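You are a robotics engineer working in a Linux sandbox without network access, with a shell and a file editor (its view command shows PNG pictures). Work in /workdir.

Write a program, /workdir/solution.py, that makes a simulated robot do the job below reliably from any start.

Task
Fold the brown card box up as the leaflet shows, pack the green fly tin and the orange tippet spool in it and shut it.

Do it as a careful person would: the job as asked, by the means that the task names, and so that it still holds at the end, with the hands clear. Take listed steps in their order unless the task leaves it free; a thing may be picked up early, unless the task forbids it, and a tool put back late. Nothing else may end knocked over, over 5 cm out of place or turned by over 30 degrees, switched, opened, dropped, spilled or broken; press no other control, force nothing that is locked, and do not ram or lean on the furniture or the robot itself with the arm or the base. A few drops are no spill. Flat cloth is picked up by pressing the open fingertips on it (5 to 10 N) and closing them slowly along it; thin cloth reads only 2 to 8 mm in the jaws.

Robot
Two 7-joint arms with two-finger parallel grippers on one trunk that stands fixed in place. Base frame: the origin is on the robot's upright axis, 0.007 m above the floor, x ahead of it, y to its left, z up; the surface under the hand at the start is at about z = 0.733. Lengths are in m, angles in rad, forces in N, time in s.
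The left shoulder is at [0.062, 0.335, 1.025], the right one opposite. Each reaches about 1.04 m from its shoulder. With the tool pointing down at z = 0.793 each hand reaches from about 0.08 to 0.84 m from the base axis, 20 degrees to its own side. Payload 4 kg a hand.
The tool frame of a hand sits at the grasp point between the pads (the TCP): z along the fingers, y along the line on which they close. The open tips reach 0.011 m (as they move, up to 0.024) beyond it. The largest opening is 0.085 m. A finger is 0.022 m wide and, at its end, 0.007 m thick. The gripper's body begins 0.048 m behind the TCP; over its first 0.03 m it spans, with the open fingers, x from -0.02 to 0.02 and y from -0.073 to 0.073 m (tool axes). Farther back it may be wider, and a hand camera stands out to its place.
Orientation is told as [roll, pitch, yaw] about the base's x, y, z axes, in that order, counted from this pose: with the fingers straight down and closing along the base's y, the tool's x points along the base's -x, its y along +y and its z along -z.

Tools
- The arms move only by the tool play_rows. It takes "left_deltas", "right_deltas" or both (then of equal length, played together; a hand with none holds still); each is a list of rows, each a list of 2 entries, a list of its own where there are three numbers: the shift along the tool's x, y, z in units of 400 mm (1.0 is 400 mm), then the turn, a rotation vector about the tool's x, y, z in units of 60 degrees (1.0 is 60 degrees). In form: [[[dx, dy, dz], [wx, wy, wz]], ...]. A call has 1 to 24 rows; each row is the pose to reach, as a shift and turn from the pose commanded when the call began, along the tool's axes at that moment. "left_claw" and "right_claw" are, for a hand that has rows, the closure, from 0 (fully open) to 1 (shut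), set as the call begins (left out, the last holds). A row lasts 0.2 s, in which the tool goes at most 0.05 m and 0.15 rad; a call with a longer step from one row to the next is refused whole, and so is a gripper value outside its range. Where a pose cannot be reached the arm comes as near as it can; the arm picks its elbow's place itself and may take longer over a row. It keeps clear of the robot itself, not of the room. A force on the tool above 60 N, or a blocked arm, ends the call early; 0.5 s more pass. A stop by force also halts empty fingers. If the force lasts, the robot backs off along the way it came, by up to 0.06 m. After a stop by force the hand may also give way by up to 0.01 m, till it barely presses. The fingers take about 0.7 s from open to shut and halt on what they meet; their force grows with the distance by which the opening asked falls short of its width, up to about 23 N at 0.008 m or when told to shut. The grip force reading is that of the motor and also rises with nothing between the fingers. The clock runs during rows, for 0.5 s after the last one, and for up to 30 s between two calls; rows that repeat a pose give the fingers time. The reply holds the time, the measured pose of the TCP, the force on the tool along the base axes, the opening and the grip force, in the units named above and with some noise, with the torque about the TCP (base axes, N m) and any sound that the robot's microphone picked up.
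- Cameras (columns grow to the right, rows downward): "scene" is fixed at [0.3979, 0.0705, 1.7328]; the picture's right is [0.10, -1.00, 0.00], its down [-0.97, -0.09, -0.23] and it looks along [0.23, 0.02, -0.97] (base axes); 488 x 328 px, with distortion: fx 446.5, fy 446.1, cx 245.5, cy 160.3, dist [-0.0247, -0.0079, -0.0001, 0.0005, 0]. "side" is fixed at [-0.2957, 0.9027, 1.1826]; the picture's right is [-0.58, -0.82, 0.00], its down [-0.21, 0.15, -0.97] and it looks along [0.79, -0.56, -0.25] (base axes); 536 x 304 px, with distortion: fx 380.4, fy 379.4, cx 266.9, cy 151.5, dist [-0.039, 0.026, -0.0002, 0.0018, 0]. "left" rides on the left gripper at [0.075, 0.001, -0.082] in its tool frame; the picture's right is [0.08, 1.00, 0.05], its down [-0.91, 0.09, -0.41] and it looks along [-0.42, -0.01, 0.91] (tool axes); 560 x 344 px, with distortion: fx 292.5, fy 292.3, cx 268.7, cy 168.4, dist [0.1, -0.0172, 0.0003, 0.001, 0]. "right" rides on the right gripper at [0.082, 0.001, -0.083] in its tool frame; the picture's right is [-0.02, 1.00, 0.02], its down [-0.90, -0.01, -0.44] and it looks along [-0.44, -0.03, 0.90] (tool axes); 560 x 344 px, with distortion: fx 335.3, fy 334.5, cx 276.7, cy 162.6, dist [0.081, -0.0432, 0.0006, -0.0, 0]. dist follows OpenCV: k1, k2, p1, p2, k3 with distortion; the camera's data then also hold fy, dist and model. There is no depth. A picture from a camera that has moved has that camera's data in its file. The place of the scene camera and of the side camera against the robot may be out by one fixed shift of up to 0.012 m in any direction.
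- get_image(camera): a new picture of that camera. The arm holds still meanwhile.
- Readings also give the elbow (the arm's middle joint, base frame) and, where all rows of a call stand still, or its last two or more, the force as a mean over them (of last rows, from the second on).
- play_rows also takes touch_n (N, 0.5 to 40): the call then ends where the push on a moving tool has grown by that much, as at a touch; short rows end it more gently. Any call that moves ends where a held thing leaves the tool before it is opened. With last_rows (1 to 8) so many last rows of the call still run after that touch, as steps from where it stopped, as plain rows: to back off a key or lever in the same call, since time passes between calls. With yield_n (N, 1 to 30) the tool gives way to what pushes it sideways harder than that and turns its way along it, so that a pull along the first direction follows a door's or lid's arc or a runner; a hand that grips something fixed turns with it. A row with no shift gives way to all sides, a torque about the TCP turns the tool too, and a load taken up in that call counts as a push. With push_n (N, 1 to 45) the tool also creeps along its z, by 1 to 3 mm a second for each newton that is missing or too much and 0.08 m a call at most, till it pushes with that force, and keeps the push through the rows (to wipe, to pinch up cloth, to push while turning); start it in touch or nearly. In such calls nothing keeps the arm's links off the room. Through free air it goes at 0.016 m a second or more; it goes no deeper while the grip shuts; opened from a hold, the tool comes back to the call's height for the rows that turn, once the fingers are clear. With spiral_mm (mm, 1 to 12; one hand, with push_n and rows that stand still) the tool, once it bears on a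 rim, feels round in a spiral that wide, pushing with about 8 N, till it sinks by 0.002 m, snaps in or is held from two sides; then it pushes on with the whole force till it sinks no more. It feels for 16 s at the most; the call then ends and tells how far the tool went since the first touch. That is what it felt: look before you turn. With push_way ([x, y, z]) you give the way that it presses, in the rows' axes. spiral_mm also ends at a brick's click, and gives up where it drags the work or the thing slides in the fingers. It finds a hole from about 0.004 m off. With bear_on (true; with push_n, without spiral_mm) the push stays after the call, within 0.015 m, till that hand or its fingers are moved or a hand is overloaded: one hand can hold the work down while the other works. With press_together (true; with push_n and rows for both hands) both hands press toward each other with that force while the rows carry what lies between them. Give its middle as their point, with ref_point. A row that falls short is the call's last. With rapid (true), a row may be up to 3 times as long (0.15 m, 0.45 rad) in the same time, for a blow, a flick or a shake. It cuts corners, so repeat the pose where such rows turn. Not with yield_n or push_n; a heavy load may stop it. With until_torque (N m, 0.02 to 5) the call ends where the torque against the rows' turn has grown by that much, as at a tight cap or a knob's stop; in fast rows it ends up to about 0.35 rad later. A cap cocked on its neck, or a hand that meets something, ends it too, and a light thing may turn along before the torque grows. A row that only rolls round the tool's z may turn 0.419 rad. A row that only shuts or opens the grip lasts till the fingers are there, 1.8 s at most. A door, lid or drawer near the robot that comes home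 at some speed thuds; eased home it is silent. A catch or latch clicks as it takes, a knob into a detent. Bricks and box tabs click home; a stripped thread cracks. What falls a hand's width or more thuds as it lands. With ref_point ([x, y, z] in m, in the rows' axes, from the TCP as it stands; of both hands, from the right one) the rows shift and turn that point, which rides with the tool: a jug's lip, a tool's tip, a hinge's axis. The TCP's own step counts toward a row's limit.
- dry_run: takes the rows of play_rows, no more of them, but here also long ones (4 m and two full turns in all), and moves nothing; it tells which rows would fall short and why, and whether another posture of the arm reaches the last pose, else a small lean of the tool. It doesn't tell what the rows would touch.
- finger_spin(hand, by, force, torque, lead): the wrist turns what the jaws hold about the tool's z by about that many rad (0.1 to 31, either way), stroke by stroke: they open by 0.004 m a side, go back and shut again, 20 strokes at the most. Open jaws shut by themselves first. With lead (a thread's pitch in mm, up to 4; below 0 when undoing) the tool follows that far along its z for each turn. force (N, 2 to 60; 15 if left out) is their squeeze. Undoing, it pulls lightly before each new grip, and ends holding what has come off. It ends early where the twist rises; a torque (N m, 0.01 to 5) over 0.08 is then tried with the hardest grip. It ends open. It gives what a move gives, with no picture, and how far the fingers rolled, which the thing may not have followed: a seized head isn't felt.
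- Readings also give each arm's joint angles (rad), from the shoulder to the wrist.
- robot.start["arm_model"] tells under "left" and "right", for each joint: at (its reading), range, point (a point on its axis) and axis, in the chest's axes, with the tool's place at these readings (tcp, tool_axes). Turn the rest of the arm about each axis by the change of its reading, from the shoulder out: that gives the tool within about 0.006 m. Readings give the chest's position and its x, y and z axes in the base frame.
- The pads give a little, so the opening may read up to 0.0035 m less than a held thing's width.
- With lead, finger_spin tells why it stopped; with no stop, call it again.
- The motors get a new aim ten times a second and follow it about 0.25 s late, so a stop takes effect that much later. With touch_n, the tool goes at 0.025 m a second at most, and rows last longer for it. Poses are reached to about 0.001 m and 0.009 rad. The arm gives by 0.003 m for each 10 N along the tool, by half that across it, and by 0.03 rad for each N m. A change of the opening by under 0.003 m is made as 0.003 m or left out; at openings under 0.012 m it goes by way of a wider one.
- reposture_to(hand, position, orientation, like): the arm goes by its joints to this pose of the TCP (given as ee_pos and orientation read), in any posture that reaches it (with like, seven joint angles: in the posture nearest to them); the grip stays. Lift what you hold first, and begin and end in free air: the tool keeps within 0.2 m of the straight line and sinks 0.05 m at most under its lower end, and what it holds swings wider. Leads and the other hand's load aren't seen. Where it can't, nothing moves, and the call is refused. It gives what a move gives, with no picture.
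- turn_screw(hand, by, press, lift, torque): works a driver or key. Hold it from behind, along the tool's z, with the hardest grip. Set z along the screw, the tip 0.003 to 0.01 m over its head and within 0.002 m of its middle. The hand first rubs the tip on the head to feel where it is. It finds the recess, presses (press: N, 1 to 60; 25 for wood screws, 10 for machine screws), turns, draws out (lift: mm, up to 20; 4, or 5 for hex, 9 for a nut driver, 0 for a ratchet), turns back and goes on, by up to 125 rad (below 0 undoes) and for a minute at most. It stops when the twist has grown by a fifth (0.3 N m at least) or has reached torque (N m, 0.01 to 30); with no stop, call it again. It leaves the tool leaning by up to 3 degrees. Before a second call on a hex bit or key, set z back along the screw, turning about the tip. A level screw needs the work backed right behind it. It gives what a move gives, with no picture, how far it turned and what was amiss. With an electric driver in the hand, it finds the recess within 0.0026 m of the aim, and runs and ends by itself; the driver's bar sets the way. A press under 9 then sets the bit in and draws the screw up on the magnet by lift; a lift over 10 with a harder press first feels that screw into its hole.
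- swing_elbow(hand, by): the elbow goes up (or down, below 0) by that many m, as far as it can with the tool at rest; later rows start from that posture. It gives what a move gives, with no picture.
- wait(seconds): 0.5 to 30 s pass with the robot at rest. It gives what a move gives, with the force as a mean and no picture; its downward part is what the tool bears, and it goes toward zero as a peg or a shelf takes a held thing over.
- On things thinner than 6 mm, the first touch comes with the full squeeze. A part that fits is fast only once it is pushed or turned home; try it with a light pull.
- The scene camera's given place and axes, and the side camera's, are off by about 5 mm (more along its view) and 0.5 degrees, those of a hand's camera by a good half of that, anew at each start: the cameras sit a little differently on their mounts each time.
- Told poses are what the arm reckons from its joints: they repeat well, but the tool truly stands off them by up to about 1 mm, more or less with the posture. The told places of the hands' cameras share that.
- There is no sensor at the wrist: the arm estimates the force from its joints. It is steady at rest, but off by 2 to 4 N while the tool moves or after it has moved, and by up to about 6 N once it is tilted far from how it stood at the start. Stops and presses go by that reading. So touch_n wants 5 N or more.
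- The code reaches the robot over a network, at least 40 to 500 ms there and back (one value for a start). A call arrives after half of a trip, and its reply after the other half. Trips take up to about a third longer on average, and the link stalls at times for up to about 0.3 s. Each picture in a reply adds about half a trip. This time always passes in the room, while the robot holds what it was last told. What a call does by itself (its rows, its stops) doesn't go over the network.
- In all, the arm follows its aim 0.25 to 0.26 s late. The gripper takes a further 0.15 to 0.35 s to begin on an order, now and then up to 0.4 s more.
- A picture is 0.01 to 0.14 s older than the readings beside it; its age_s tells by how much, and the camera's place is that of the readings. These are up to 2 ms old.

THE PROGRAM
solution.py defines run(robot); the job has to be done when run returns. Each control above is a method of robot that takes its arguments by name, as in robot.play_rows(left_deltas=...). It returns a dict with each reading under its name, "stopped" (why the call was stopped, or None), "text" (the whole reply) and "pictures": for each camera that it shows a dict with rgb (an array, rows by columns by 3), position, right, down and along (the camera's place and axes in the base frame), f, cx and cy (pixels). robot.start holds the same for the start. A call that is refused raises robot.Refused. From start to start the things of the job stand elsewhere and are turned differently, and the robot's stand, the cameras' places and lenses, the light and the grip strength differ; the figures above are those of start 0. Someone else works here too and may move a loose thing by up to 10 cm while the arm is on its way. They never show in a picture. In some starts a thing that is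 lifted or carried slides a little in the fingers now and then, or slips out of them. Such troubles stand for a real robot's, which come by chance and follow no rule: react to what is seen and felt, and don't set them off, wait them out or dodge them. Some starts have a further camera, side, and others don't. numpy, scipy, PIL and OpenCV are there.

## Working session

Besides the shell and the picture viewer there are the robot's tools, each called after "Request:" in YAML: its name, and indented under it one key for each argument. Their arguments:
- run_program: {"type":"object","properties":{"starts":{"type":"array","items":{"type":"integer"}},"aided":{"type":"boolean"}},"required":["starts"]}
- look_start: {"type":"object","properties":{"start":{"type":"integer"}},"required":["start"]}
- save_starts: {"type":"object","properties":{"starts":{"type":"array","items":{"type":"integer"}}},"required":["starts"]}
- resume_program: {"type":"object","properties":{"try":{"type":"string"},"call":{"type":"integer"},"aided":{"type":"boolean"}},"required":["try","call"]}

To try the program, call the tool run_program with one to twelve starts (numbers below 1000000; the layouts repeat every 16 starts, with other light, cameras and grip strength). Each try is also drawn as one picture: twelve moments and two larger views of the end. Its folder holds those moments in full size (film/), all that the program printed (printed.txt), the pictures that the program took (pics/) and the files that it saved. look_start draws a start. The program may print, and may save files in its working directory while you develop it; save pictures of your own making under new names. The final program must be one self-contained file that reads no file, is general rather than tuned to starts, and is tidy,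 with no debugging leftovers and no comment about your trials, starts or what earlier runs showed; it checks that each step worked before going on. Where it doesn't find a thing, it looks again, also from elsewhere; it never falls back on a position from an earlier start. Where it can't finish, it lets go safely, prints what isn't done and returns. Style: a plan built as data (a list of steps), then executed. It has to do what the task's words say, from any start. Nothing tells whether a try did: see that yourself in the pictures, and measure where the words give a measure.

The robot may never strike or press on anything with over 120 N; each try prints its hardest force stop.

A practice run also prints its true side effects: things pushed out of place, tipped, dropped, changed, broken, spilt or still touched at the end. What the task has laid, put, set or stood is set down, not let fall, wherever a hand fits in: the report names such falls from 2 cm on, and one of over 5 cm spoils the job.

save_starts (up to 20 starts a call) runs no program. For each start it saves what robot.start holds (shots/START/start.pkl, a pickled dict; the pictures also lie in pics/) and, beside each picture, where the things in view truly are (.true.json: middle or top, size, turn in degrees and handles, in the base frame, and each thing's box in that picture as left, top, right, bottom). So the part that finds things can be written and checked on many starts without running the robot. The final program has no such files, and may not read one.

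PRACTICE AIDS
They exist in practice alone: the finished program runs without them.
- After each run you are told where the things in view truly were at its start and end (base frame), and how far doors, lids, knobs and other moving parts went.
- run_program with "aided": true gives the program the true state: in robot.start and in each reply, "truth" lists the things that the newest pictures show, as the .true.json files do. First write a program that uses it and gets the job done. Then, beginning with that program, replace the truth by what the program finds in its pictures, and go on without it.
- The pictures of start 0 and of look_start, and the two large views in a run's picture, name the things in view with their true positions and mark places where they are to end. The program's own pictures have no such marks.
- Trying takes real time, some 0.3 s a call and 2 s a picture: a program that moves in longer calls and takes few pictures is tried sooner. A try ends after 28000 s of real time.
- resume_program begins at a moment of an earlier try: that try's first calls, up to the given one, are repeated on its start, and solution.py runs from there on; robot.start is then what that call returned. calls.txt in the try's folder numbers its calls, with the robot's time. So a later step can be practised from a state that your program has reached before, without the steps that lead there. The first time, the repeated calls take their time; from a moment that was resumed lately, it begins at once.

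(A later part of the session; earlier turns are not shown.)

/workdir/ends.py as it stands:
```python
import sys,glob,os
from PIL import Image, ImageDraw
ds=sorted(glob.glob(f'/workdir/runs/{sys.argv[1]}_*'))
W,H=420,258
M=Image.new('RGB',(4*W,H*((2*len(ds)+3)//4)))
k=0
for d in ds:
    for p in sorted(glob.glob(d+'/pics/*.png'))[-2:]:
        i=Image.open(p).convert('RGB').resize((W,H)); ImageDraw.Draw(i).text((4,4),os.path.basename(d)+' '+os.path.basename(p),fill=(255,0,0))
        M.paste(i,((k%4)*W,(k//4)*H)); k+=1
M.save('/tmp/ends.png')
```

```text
truly, parts that move: brown card box right lid wing turns from 90 (shut) to 0 (open) degrees: 0 at the start, 0 to 160.2 on the way, 90.2 at the end; brown card box lid flap turns from 90 (shut) to 0 (open) degrees: -0 at the start, -0 to 115.9 on the way, 88.4 at the end; brown card box inner wall turns from 90 (shut) to 0 (open) degrees: 0 at the start, 0 to 109 on the way, 85.2 at the end; brown card box lid turns from 90 (shut) to 0 (open) degrees: -0 at the start, -0.1 to 91.2 on the way, 91.2 at the end; brown card box wall top turns from 90 (shut) to 0 (open) degrees: -0 at the start, -0.8 to 97.2 on the way, 94 at the end; brown card box front wall turns from 90 (shut) to 0 (open) degrees: -0 at the start, -0 to 90.5 on the way, 89.5 at the end; brown card box right back ear turns from 90 (shut) to 0 (open) degrees: 0 at the start, -37.3 to 152.7 on the way, 89.5 at the end; brown card box right front ear turns from 90 (shut) to 0 (open) degrees: -0 at the start, -37.4 to 151.6 on the way, 89.6 at the end
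The box is folded, packed and shut.

start 112: the program ran to its end; ended at 733 s after 369 calls; force stops 0; side effects: none; picture: runs/088_start112/film.png
truly, at the start (base frame, m): brown card box middle [0.609, 0.14, 0.734], turned -155.0 degrees; green fly tin middle [0.649, 0.463, 0.741], turned 33.0 degrees; brown card box inside top [0.61, 0.138, 0.736], turned -155.0 degrees; orange tippet spool middle [0.712, -0.156, 0.741], turned -63.0 degrees; brown card box right lid wing middle [0.59, -0.07, 0.734], turned to 0.0 degrees (shut 90.0, open 0.0); brown card box inner wall middle [0.543, 0.278, 0.734], turned to -0.0 degrees (shut 90.0, open 0.0); brown card box right back ear middle [0.54, 0.007, 0.734], turned to 0.0 degrees (shut 90.0, open 0.0); brown card box wall top middle [0.556, 0.251, 0.734], turned to -0.0 degrees (shut 90.0, open 0.0); brown card box front wall middle [0.569, 0.223, 0.734], turned to -0.0 degrees (shut 90.0, open 0.0); brown card box lid middle [0.685, -0.021, 0.734], turned to -0.0 degrees (shut 90.0, open 0.0); brown card box lid flap middle [0.721, -0.095, 0.734], turned to -0.0 degrees (shut 90.0, open 0.0); brown card box left front ear middle [0.678, 0.272, 0.734], turned to -0.0 degrees (shut 90.0, open 0.0); brown card box right side middle [0.501, 0.089, 0.734], turned to -0.0 degrees (shut 90.0, open 0.0); brown card box back wall middle [0.648, 0.057, 0.734], turned to -0.0 degrees (shut 90.0, open 0.0); brown card box right front ear middle [0.463, 0.17, 0.734], turned to -0.0 degrees (shut 90.0, open 0.0); brown card box left side middle [0.716, 0.191, 0.734], turned to -0.0 degrees (shut 90.0, open 0.0)
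truly, at the end (base frame, m): brown card box middle [0.593, -0.008, 0.734], turned -175.0 degrees; green fly tin middle [0.641, -0.007, 0.744], turned 96.0 degrees; brown card box inside top [0.593, -0.009, 0.736], turned -175.0 degrees; orange tippet spool middle [0.566, -0.012, 0.744], turned -62.0 degrees; brown card box wall top middle [0.588, 0.053, 0.789], turned to 89.8 degrees (shut 90.0, open 0.0); brown card box lid flap middle [0.589, 0.045, 0.769], turned to 88.5 degrees (shut 90.0, open 0.0); brown card box front wall middle [0.588, 0.057, 0.762], turned to 89.5 degrees (shut 90.0, open 0.0); brown card box back wall middle [0.598, -0.073, 0.762], turned to 87.6 degrees (shut 90.0, open 0.0); brown card box inner wall middle [0.588, 0.049, 0.762], turned to 89.5 degrees (shut 90.0, open 0.0); brown card box left front ear middle [0.65, 0.058, 0.762], turned to 89.6 degrees (shut 90.0, open 0.0); brown card box right front ear middle [0.526, 0.048, 0.762], turned to 89.6 degrees (shut 90.0, open 0.0); brown card box left back ear middle [0.66, -0.063, 0.762], turned to 89.5 degrees (shut 90.0, open 0.0); brown card box lid middle [0.594, -0.015, 0.79], turned to 91.1 degrees (shut 90.0, open 0.0); brown card box right back ear middle [0.536, -0.073, 0.762], turned to 89.5 degrees (shut 90.0, open 0.0); brown card box left lid wing middle [0.678, -0.004, 0.77], turned to 95.8 degrees (shut 90.0, open 0.0); brown card box right lid wing middle [0.508, -0.018, 0.77], turned to 94.9 degrees (shut 90.0, open 0.0)
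truly, parts that move: brown card box right lid wing turns from 90 (shut) to 0 (open) degrees: 0 at the start, -0.1 to 160.6 on the way, 94.9 at the end; brown card box inner wall turns from 90 (shut) to 0 (open) degrees: -0 at the start, -0 to 109 on the way, 89.5 at the end; brown card box right back ear turns from 90 (shut) to 0 (open) degrees: 0 at the start, -26.2 to 150.4 on the way, 89.5 at the end; brown card box wall top turns from 90 (shut) to 0 (open) degrees: -0 at the start, -0.1 to 97.3 on the way, 89.8 at the end; brown card box front wall turns from 90 (shut) to 0 (open) degrees: -0 at the start, -0 to 90.5 on the way, 89.5 at the end; brown card box lid turns from 90 (shut) to 0 (open) degrees: -0 at the start, -0.1 to 91.1 on the way, 91.1 at the end; brown card box lid flap turns from 90 (shut) to 0 (open) degrees: -0 at the start, -0 to 114.2 on the way, 88.5 at the end; brown card box left front ear turns from 90 (shut) to 0 (open) degrees: -0 at the start, -27.9 to 149.3 on the way, 89.6 at the end
The box is folded, packed and shut.

start 127: the program ran to its end; ended at 742 s after 400 calls; force stops 0; side effects: none; picture: runs/088_start127/film.png
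truly, at the start (base frame, m): brown card box middle [0.599, -0.155, 0.746], turned 128.0 degrees; green fly tin middle [0.783, 0.121, 0.752], turned -67.0 degrees; brown card box inside top [0.598, -0.156, 0.747], turned 128.0 degrees; orange tippet spool middle [0.7, -0.493, 0.753], turned -88.0 degrees; brown card box left lid wing middle [0.524, -0.352, 0.746], turned to 0.0 degrees (shut 90.0, open 0.0); brown card box lid flap middle [0.396, -0.317, 0.746], turned to 0.0 degrees (shut 90.0, open 0.0); brown card box lid middle [0.46, -0.266, 0.746], turned to -0.0 degrees (shut 90.0, open 0.0); brown card box left back ear middle [0.603, -0.305, 0.746], turned to 0.0 degrees (shut 90.0, open 0.0); brown card box back wall middle [0.528, -0.212, 0.746], turned to -0.0 degrees (shut 90.0, open 0.0); brown card box left side middle [0.674, -0.249, 0.746], turned to -0.0 degrees (shut 90.0, open 0.0); brown card box right lid wing middle [0.391, -0.184, 0.746], turned to 0.0 degrees (shut 90.0, open 0.0); brown card box right back ear middle [0.455, -0.118, 0.746], turned to 0.0 degrees (shut 90.0, open 0.0); brown card box left front ear middle [0.744, -0.193, 0.746], turned to -0.0 degrees (shut 90.0, open 0.0)
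truly, at the end (base frame, m): brown card box middle [0.588, 0.029, 0.746], turned 178.0 degrees; green fly tin middle [0.633, 0.021, 0.755], turned -91.0 degrees; brown card box inside top [0.588, 0.027, 0.747], turned 178.0 degrees; orange tippet spool middle [0.561, 0.025, 0.756], turned -88.0 degrees; brown card box wall top middle [0.59, 0.09, 0.801], turned to 93.8 degrees (shut 90.0, open 0.0); brown card box front wall middle [0.59, 0.093, 0.773], turned to 89.5 degrees (shut 90.0, open 0.0); brown card box lid flap middle [0.59, 0.081, 0.779], turned to 87.9 degrees (shut 90.0, open 0.0); brown card box inner wall middle [0.59, 0.086, 0.773], turned to 85.5 degrees (shut 90.0, open 0.0); brown card box back wall middle [0.585, -0.037, 0.773], turned to 87.7 degrees (shut 90.0, open 0.0); brown card box right front ear middle [0.529, 0.092, 0.773], turned to 89.6 degrees (shut 90.0, open 0.0); brown card box left front ear middle [0.652, 0.087, 0.773], turned to 89.6 degrees (shut 90.0, open 0.0); brown card box left back ear middle [0.647, -0.035, 0.773], turned to 89.5 degrees (shut 90.0, open 0.0); brown card box lid middle [0.587, 0.022, 0.801], turned to 91.8 degrees (shut 90.0, open 0.0); brown card box right back ear middle [0.524, -0.03, 0.773], turned to 89.5 degrees (shut 90.0, open 0.0); brown card box left lid wing middle [0.672, 0.021, 0.781], turned to 95.8 degrees (shut 90.0, open 0.0); brown card box right lid wing middle [0.502, 0.028, 0.781], turned to 93.6 degrees (shut 90.0, open 0.0)
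truly, parts that move: brown card box left lid wing turns from 90 (shut) to 0 (open) degrees: 0 at the start, 0 to 161.4 on the way, 95.8 at the end; brown card box lid flap turns from 90 (shut) to 0 (open) degrees: 0 at the start, 0 to 115.5 on the way, 87.9 at the end; brown card box lid turns from 90 (shut) to 0 (open) degrees: -0 at the start, -0.1 to 91.8 on the way, 91.8 at the end; brown card box left back ear turns from 90 (shut) to 0 (open) degrees: 0 at the start, -27.9 to 150.2 on the way, 89.5 at the end; brown card box back wall turns from 90 (shut) to 0 (open) degrees: -0 at the start, -0 to 90.5 on the way, 87.7 at the end; brown card box left side turns from 90 (shut) to 0 (open) degrees: -0 at the start, -0 to 146.8 on the way, 91.3 at the end; brown card box right lid wing turns from 90 (shut) to 0 (open) degrees: 0 at the start, 0 to 161.6 on the way, 93.6 at the end; brown card box right back ear turns from 90 (shut) to 0 (open) degrees: 0 at the start, -27.8 to 153.8 on the way, 89.5 at the end
The box is folded, packed and shut.

start 415231: the program ran to its end; ended at 630 s after 364 calls; force stops 0; side effects: none; picture: runs/088_start415231/film.png
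truly, at the start (base frame, m): brown card box middle [0.599, -0.155, 0.746], turned 128.0 degrees; green fly tin middle [0.783, 0.121, 0.752], turned -67.0 degrees; brown card box inside top [0.598, -0.156, 0.747], turned 128.0 degrees; orange tippet spool middle [0.7, -0.493, 0.753], turned -88.0 degrees; brown card box left lid wing middle [0.524, -0.352, 0.746], turned to 0.0 degrees (shut 90.0, open 0.0); brown card box lid flap middle [0.396, -0.317, 0.746], turned to 0.0 degrees (shut 90.0, open 0.0); brown card box lid middle [0.46, -0.266, 0.746], turned to -0.0 degrees (shut 90.0, open 0.0); brown card box left back ear middle [0.603, -0.305, 0.746], turned to 0.0 degrees (shut 90.0, open 0.0); brown card box back wall middle [0.528, -0.212, 0.746], turned to -0.0 degrees (shut 90.0, open 0.0); brown card box left side middle [0.674, -0.249, 0.746], turned to -0.0 degrees (shut 90.0, open 0.0); brown card box right lid wing middle [0.391, -0.184, 0.746], turned to 0.0 degrees (shut 90.0, open 0.0); brown card box right back ear middle [0.455, -0.118, 0.746], turned to 0.0 degrees (shut 90.0, open 0.0); brown card box left front ear middle [0.744, -0.193, 0.746], turned to -0.0 degrees (shut 90.0, open 0.0); brown card box right side middle [0.525, -0.062, 0.746], turned to 0.0 degrees (shut 90.0, open 0.0); brown card box front wall middle [0.671, -0.098, 0.746], turned to -0.0 degrees (shut 90.0, open 0.0)
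truly, at the end (base frame, m): brown card box middle [0.58, -0.044, 0.746], turned 173.0 degrees; green fly tin middle [0.625, -0.053, 0.755], turned -96.0 degrees; brown card box inside top [0.579, -0.045, 0.747], turned 173.0 degrees; orange tippet spool middle [0.552, -0.044, 0.756], turned -89.0 degrees; brown card box wall top middle [0.587, 0.017, 0.801], turned to 92.4 degrees (shut 90.0, open 0.0); brown card box lid flap middle [0.586, 0.009, 0.78], turned to 88.4 degrees (shut 90.0, open 0.0); brown card box front wall middle [0.588, 0.02, 0.773], turned to 89.5 degrees (shut 90.0, open 0.0); brown card box back wall middle [0.571, -0.108, 0.773], turned to 87.6 degrees (shut 90.0, open 0.0); brown card box inner wall middle [0.587, 0.013, 0.773], turned to 86.8 degrees (shut 90.0, open 0.0); brown card box right front ear middle [0.525, 0.025, 0.774], turned to 89.6 degrees (shut 90.0, open 0.0); brown card box left front ear middle [0.649, 0.009, 0.773], turned to 89.6 degrees (shut 90.0, open 0.0); brown card box right back ear middle [0.51, -0.096, 0.774], turned to 89.5 degrees (shut 90.0, open 0.0); brown card box lid middle [0.579, -0.051, 0.802], turned to 91.3 degrees (shut 90.0, open 0.0); brown card box left back ear middle [0.634, -0.112, 0.773], turned to 89.5 degrees (shut 90.0, open 0.0); brown card box right lid wing middle [0.494, -0.037, 0.782], turned to 92.4 degrees (shut 90.0, open 0.0); brown card box left lid wing middle [0.664, -0.058, 0.782], turned to 93.4 degrees (shut 90.0, open 0.0)
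truly, parts that move: brown card box left lid wing turns from 90 (shut) to 0 (open) degrees: 0 at the start, 0 to 164 on the way, 93.4 at the end; brown card box lid flap turns from 90 (shut) to 0 (open) degrees: 0 at the start, 0 to 112.6 on the way, 88.4 at the end; brown card box lid turns from 90 (shut) to 0 (open) degrees: -0 at the start, -0.1 to 91.3 on the way, 91.3 at the end; brown card box left back ear turns from 90 (shut) to 0 (open) degrees: 0 at the start, -27.9 to 150.8 on the way, 89.5 at the end; brown card box back wall turns from 90 (shut) to 0 (open) degrees: -0 at the start, -0 to 90.5 on the way, 87.6 at the end; brown card box left side turns from 90 (shut) to 0 (open) degrees: -0 at the start, -0 to 146.9 on the way, 89.9 at the end; brown card box right lid wing turns from 90 (shut) to 0 (open) degrees: 0 at the start, 0 to 159.2 on the way, 92.4 at the end; brown card box right back ear turns from 90 (shut) to 0 (open) degrees: 0 at the start, -16.4 to 150.8 on the way, 89.5 at the end
The box is folded, packed and shut.

start 688818: the program ran to its end; ended at 637 s after 383 calls; force stops 0; side effects: none; picture: runs/088_start688818/film.png
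truly, at the start (base frame, m): brown card box middle [0.537, 0.127, 0.742], turned 147.0 degrees; green fly tin middle [0.634, 0.462, 0.749], turned -20.0 degrees; brown card box inside top [0.536, 0.126, 0.744], turned 147.0 degrees; orange tippet spool middle [0.595, -0.199, 0.749], turned -118.0 degrees; brown card box right front ear middle [0.486, 0.267, 0.742], turned to -0.0 degrees (shut 90.0, open 0.0); brown card box lid flap middle [0.396, -0.091, 0.742], turned to -0.0 degrees (shut 90.0, open 0.0); brown card box lid middle [0.441, -0.023, 0.742], turned to -0.0 degrees (shut 90.0, open 0.0); brown card box left lid wing middle [0.529, -0.083, 0.742], turned to 0.0 degrees (shut 90.0, open 0.0); brown card box inner wall middle [0.62, 0.256, 0.742], turned to -0.0 degrees (shut 90.0, open 0.0); brown card box wall top middle [0.604, 0.23, 0.742], turned to -0.0 degrees (shut 90.0, open 0.0); brown card box right side middle [0.437, 0.192, 0.742], turned to -0.0 degrees (shut 90.0, open 0.0); brown card box front wall middle [0.587, 0.204, 0.742], turned to -0.0 degrees (shut 90.0, open 0.0); brown card box back wall middle [0.488, 0.05, 0.742], turned to -0.0 degrees (shut 90.0, open 0.0); brown card box left back ear middle [0.588, -0.013, 0.742], turned to 0.0 degrees (shut 90.0, open 0.0); brown card box right lid wing middle [0.349, 0.033, 0.742], turned to 0.0 degrees (shut 90.0, open 0.0); brown card box right back ear middle [0.388, 0.116, 0.742], turned to 0.0 degrees (shut 90.0, open 0.0)
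truly, at the end (base frame, m): brown card box middle [0.5, 0.165, 0.742], turned 178.0 degrees; green fly tin middle [0.546, 0.161, 0.752], turned -90.0 degrees; brown card box inside top [0.5, 0.163, 0.744], turned 178.0 degrees; orange tippet spool middle [0.473, 0.16, 0.752], turned -117.0 degrees; brown card box wall top middle [0.502, 0.226, 0.797], turned to 94.2 degrees (shut 90.0, open 0.0); brown card box lid flap middle [0.502, 0.217, 0.777], turned to 88.5 degrees (shut 90.0, open 0.0); brown card box front wall middle [0.502, 0.229, 0.77], turned to 89.5 degrees (shut 90.0, open 0.0); brown card box back wall middle [0.498, 0.1, 0.77], turned to 87.6 degrees (shut 90.0, open 0.0); brown card box inner wall middle [0.502, 0.222, 0.77], turned to 85.0 degrees (shut 90.0, open 0.0); brown card box right front ear middle [0.44, 0.227, 0.77], turned to 89.6 degrees (shut 90.0, open 0.0); brown card box left front ear middle [0.564, 0.224, 0.77], turned to 89.6 degrees (shut 90.0, open 0.0); brown card box lid middle [0.5, 0.158, 0.798], turned to 91.1 degrees (shut 90.0, open 0.0); brown card box left back ear middle [0.561, 0.102, 0.77], turned to 89.5 degrees (shut 90.0, open 0.0); brown card box right back ear middle [0.436, 0.106, 0.77], turned to 89.5 degrees (shut 90.0, open 0.0); brown card box left lid wing middle [0.586, 0.158, 0.778], turned to 94.3 degrees (shut 90.0, open 0.0); brown card box right lid wing middle [0.414, 0.164, 0.778], turned to 93.4 degrees (shut 90.0, open 0.0)
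truly, parts that move: brown card box right front ear turns from 90 (shut) to 0 (open) degrees: -0 at the start, -27.9 to 154.7 on the way, 89.6 at the end; brown card box lid flap turns from 90 (shut) to 0 (open) degrees: -0 at the start, -0 to 115.7 on the way, 88.5 at the end; brown card box lid turns from 90 (shut) to 0 (open) degrees: -0 at the start, -0.1 to 91.1 on the way, 91.1 at the end; brown card box left lid wing turns from 90 (shut) to 0 (open) degrees: 0 at the start, 0 to 160.1 on the way, 94.3 at the end; brown card box inner wall turns from 90 (shut) to 0 (open) degrees: -0 at the start, -1.1 to 108.8 on the way, 85 at the end; brown card box wall top turns from 90 (shut) to 0 (open) degrees: -0 at the start, -0.1 to 97.2 on the way, 94.2 at the end; brown card box right side turns from 90 (shut) to 0 (open) degrees: -0 at the start, -0 to 146.9 on the way, 89.9 at the end; brown card box front wall turns from 90 (shut) to 0 (open) degrees: -0 at the start, -0 to 90.5 on the way, 89.5 at the end
tin packed: stopped in row 7 (left hand): the held thing left the tool; the commanded pose is now the measured one
The box is folded, packed and shut.
```

```bash
cd /workdir && cmp solution.py final_087.py && echo same && python3 ends.py 088 && for s in 105 107 688818; do echo "== $s"; cat runs/088_start$s/printed.txt; grep -n -i -B2 -A3 "left the tool" runs/088_start$s/calls.txt | cut -c1-220; done; ls runs/088_start107
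```

```text
same
== 105
tin packed: stopped in row 9 (left hand): the held thing left the tool; the commanded pose is now the measured one
The box is folded, packed and shut.
== 107
tin packed: stopped in row 11 (left hand): the held thing left the tool; the commanded pose is now the measured one
spool packed: stopped in row 15 (right hand): the held thing left the tool; the commanded pose is now the measured one
The box is folded, packed and shut.
== 688818
tin packed: stopped in row 7 (left hand): the held thing left the tool; the commanded pose is now the measured one
The box is folded, packed and shut.
calls.txt
film
film.png
pics
printed.txt
solution.py
```

View /workdir/runs/088_start107/film.png

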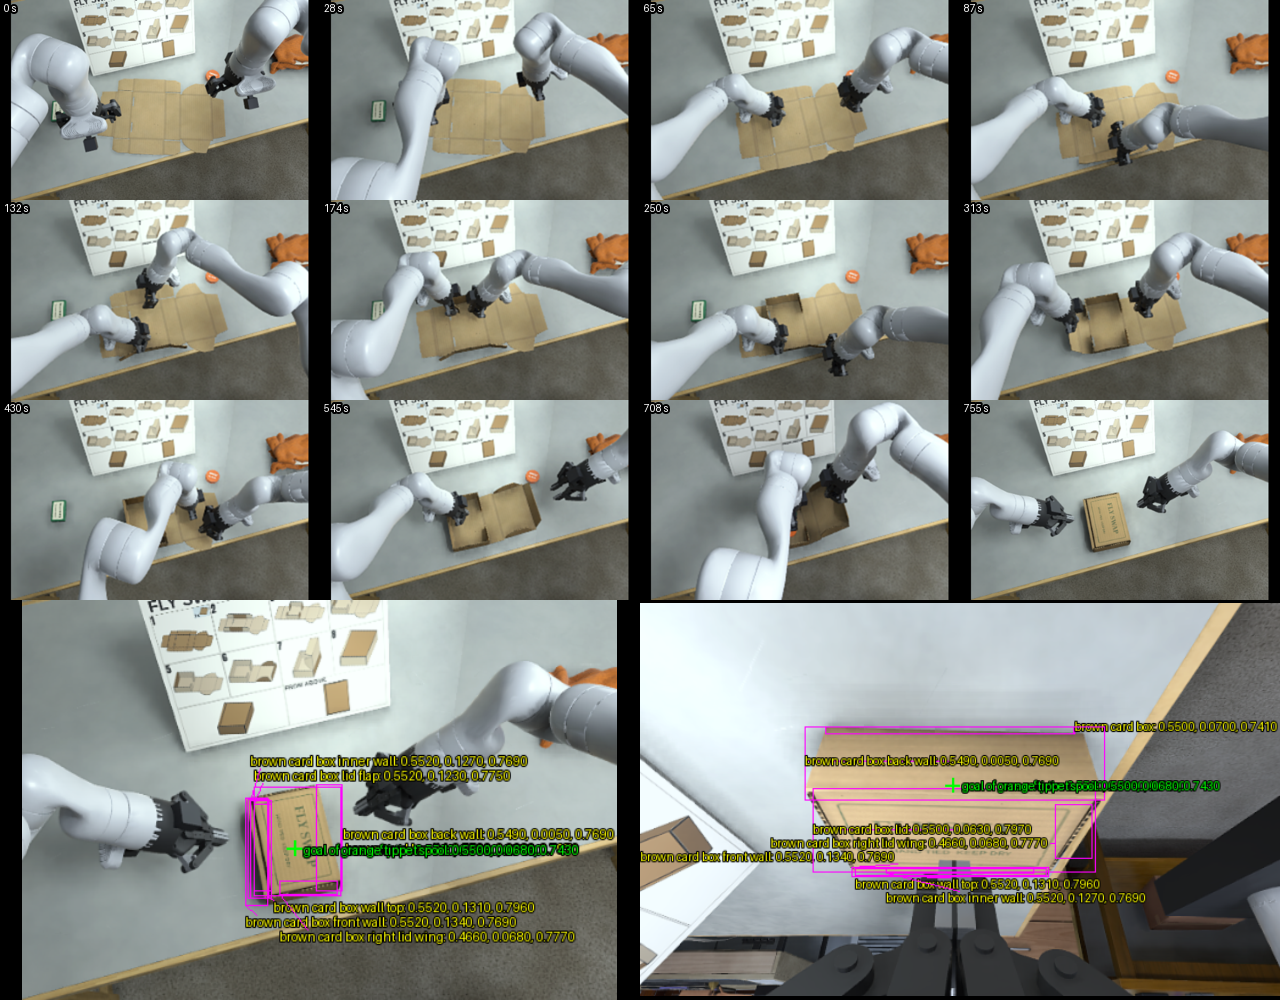

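View /tmp/ends.png

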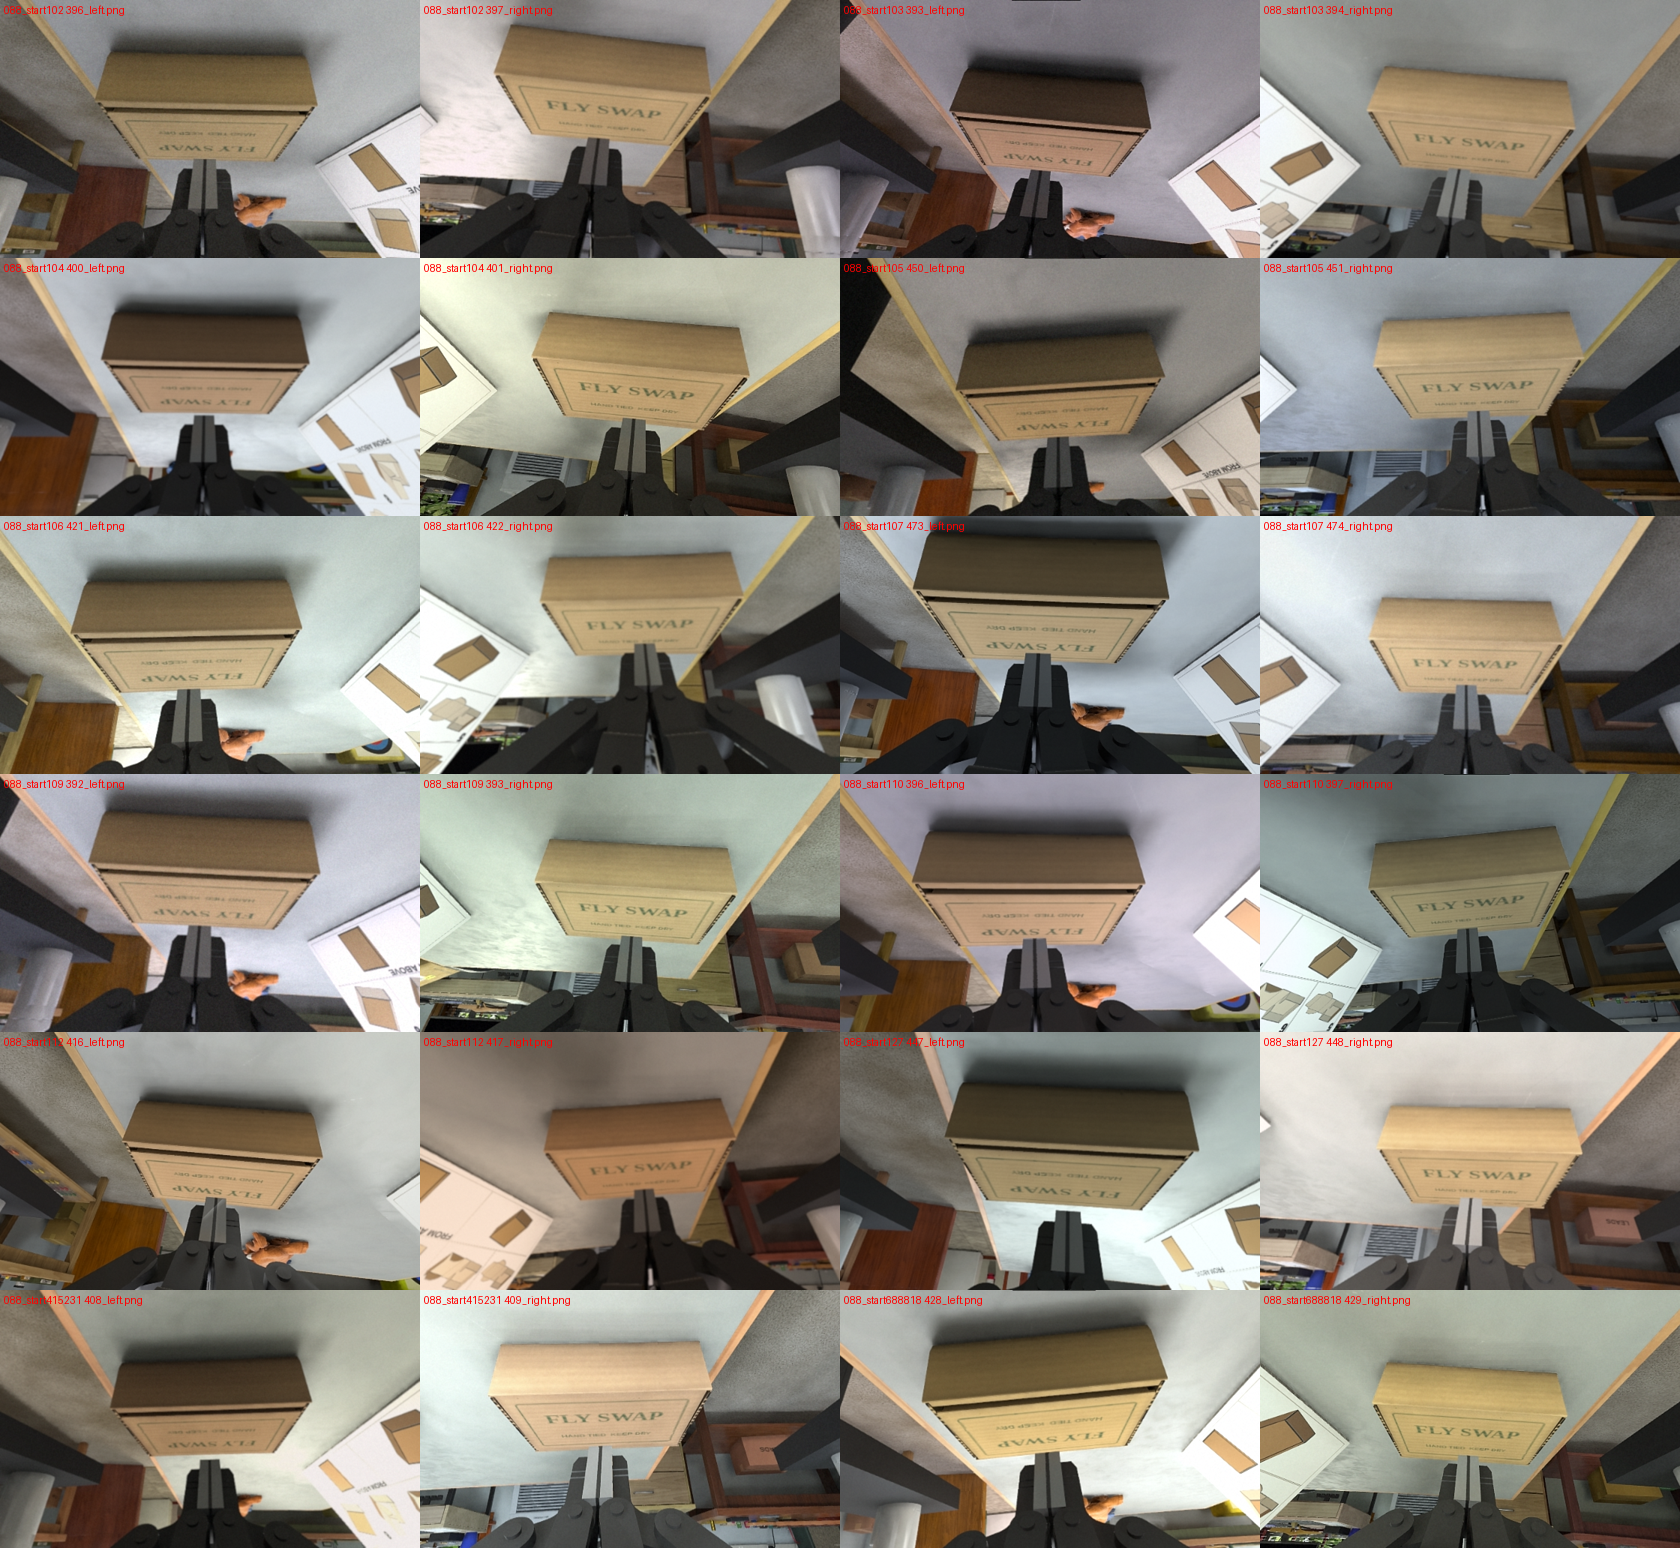

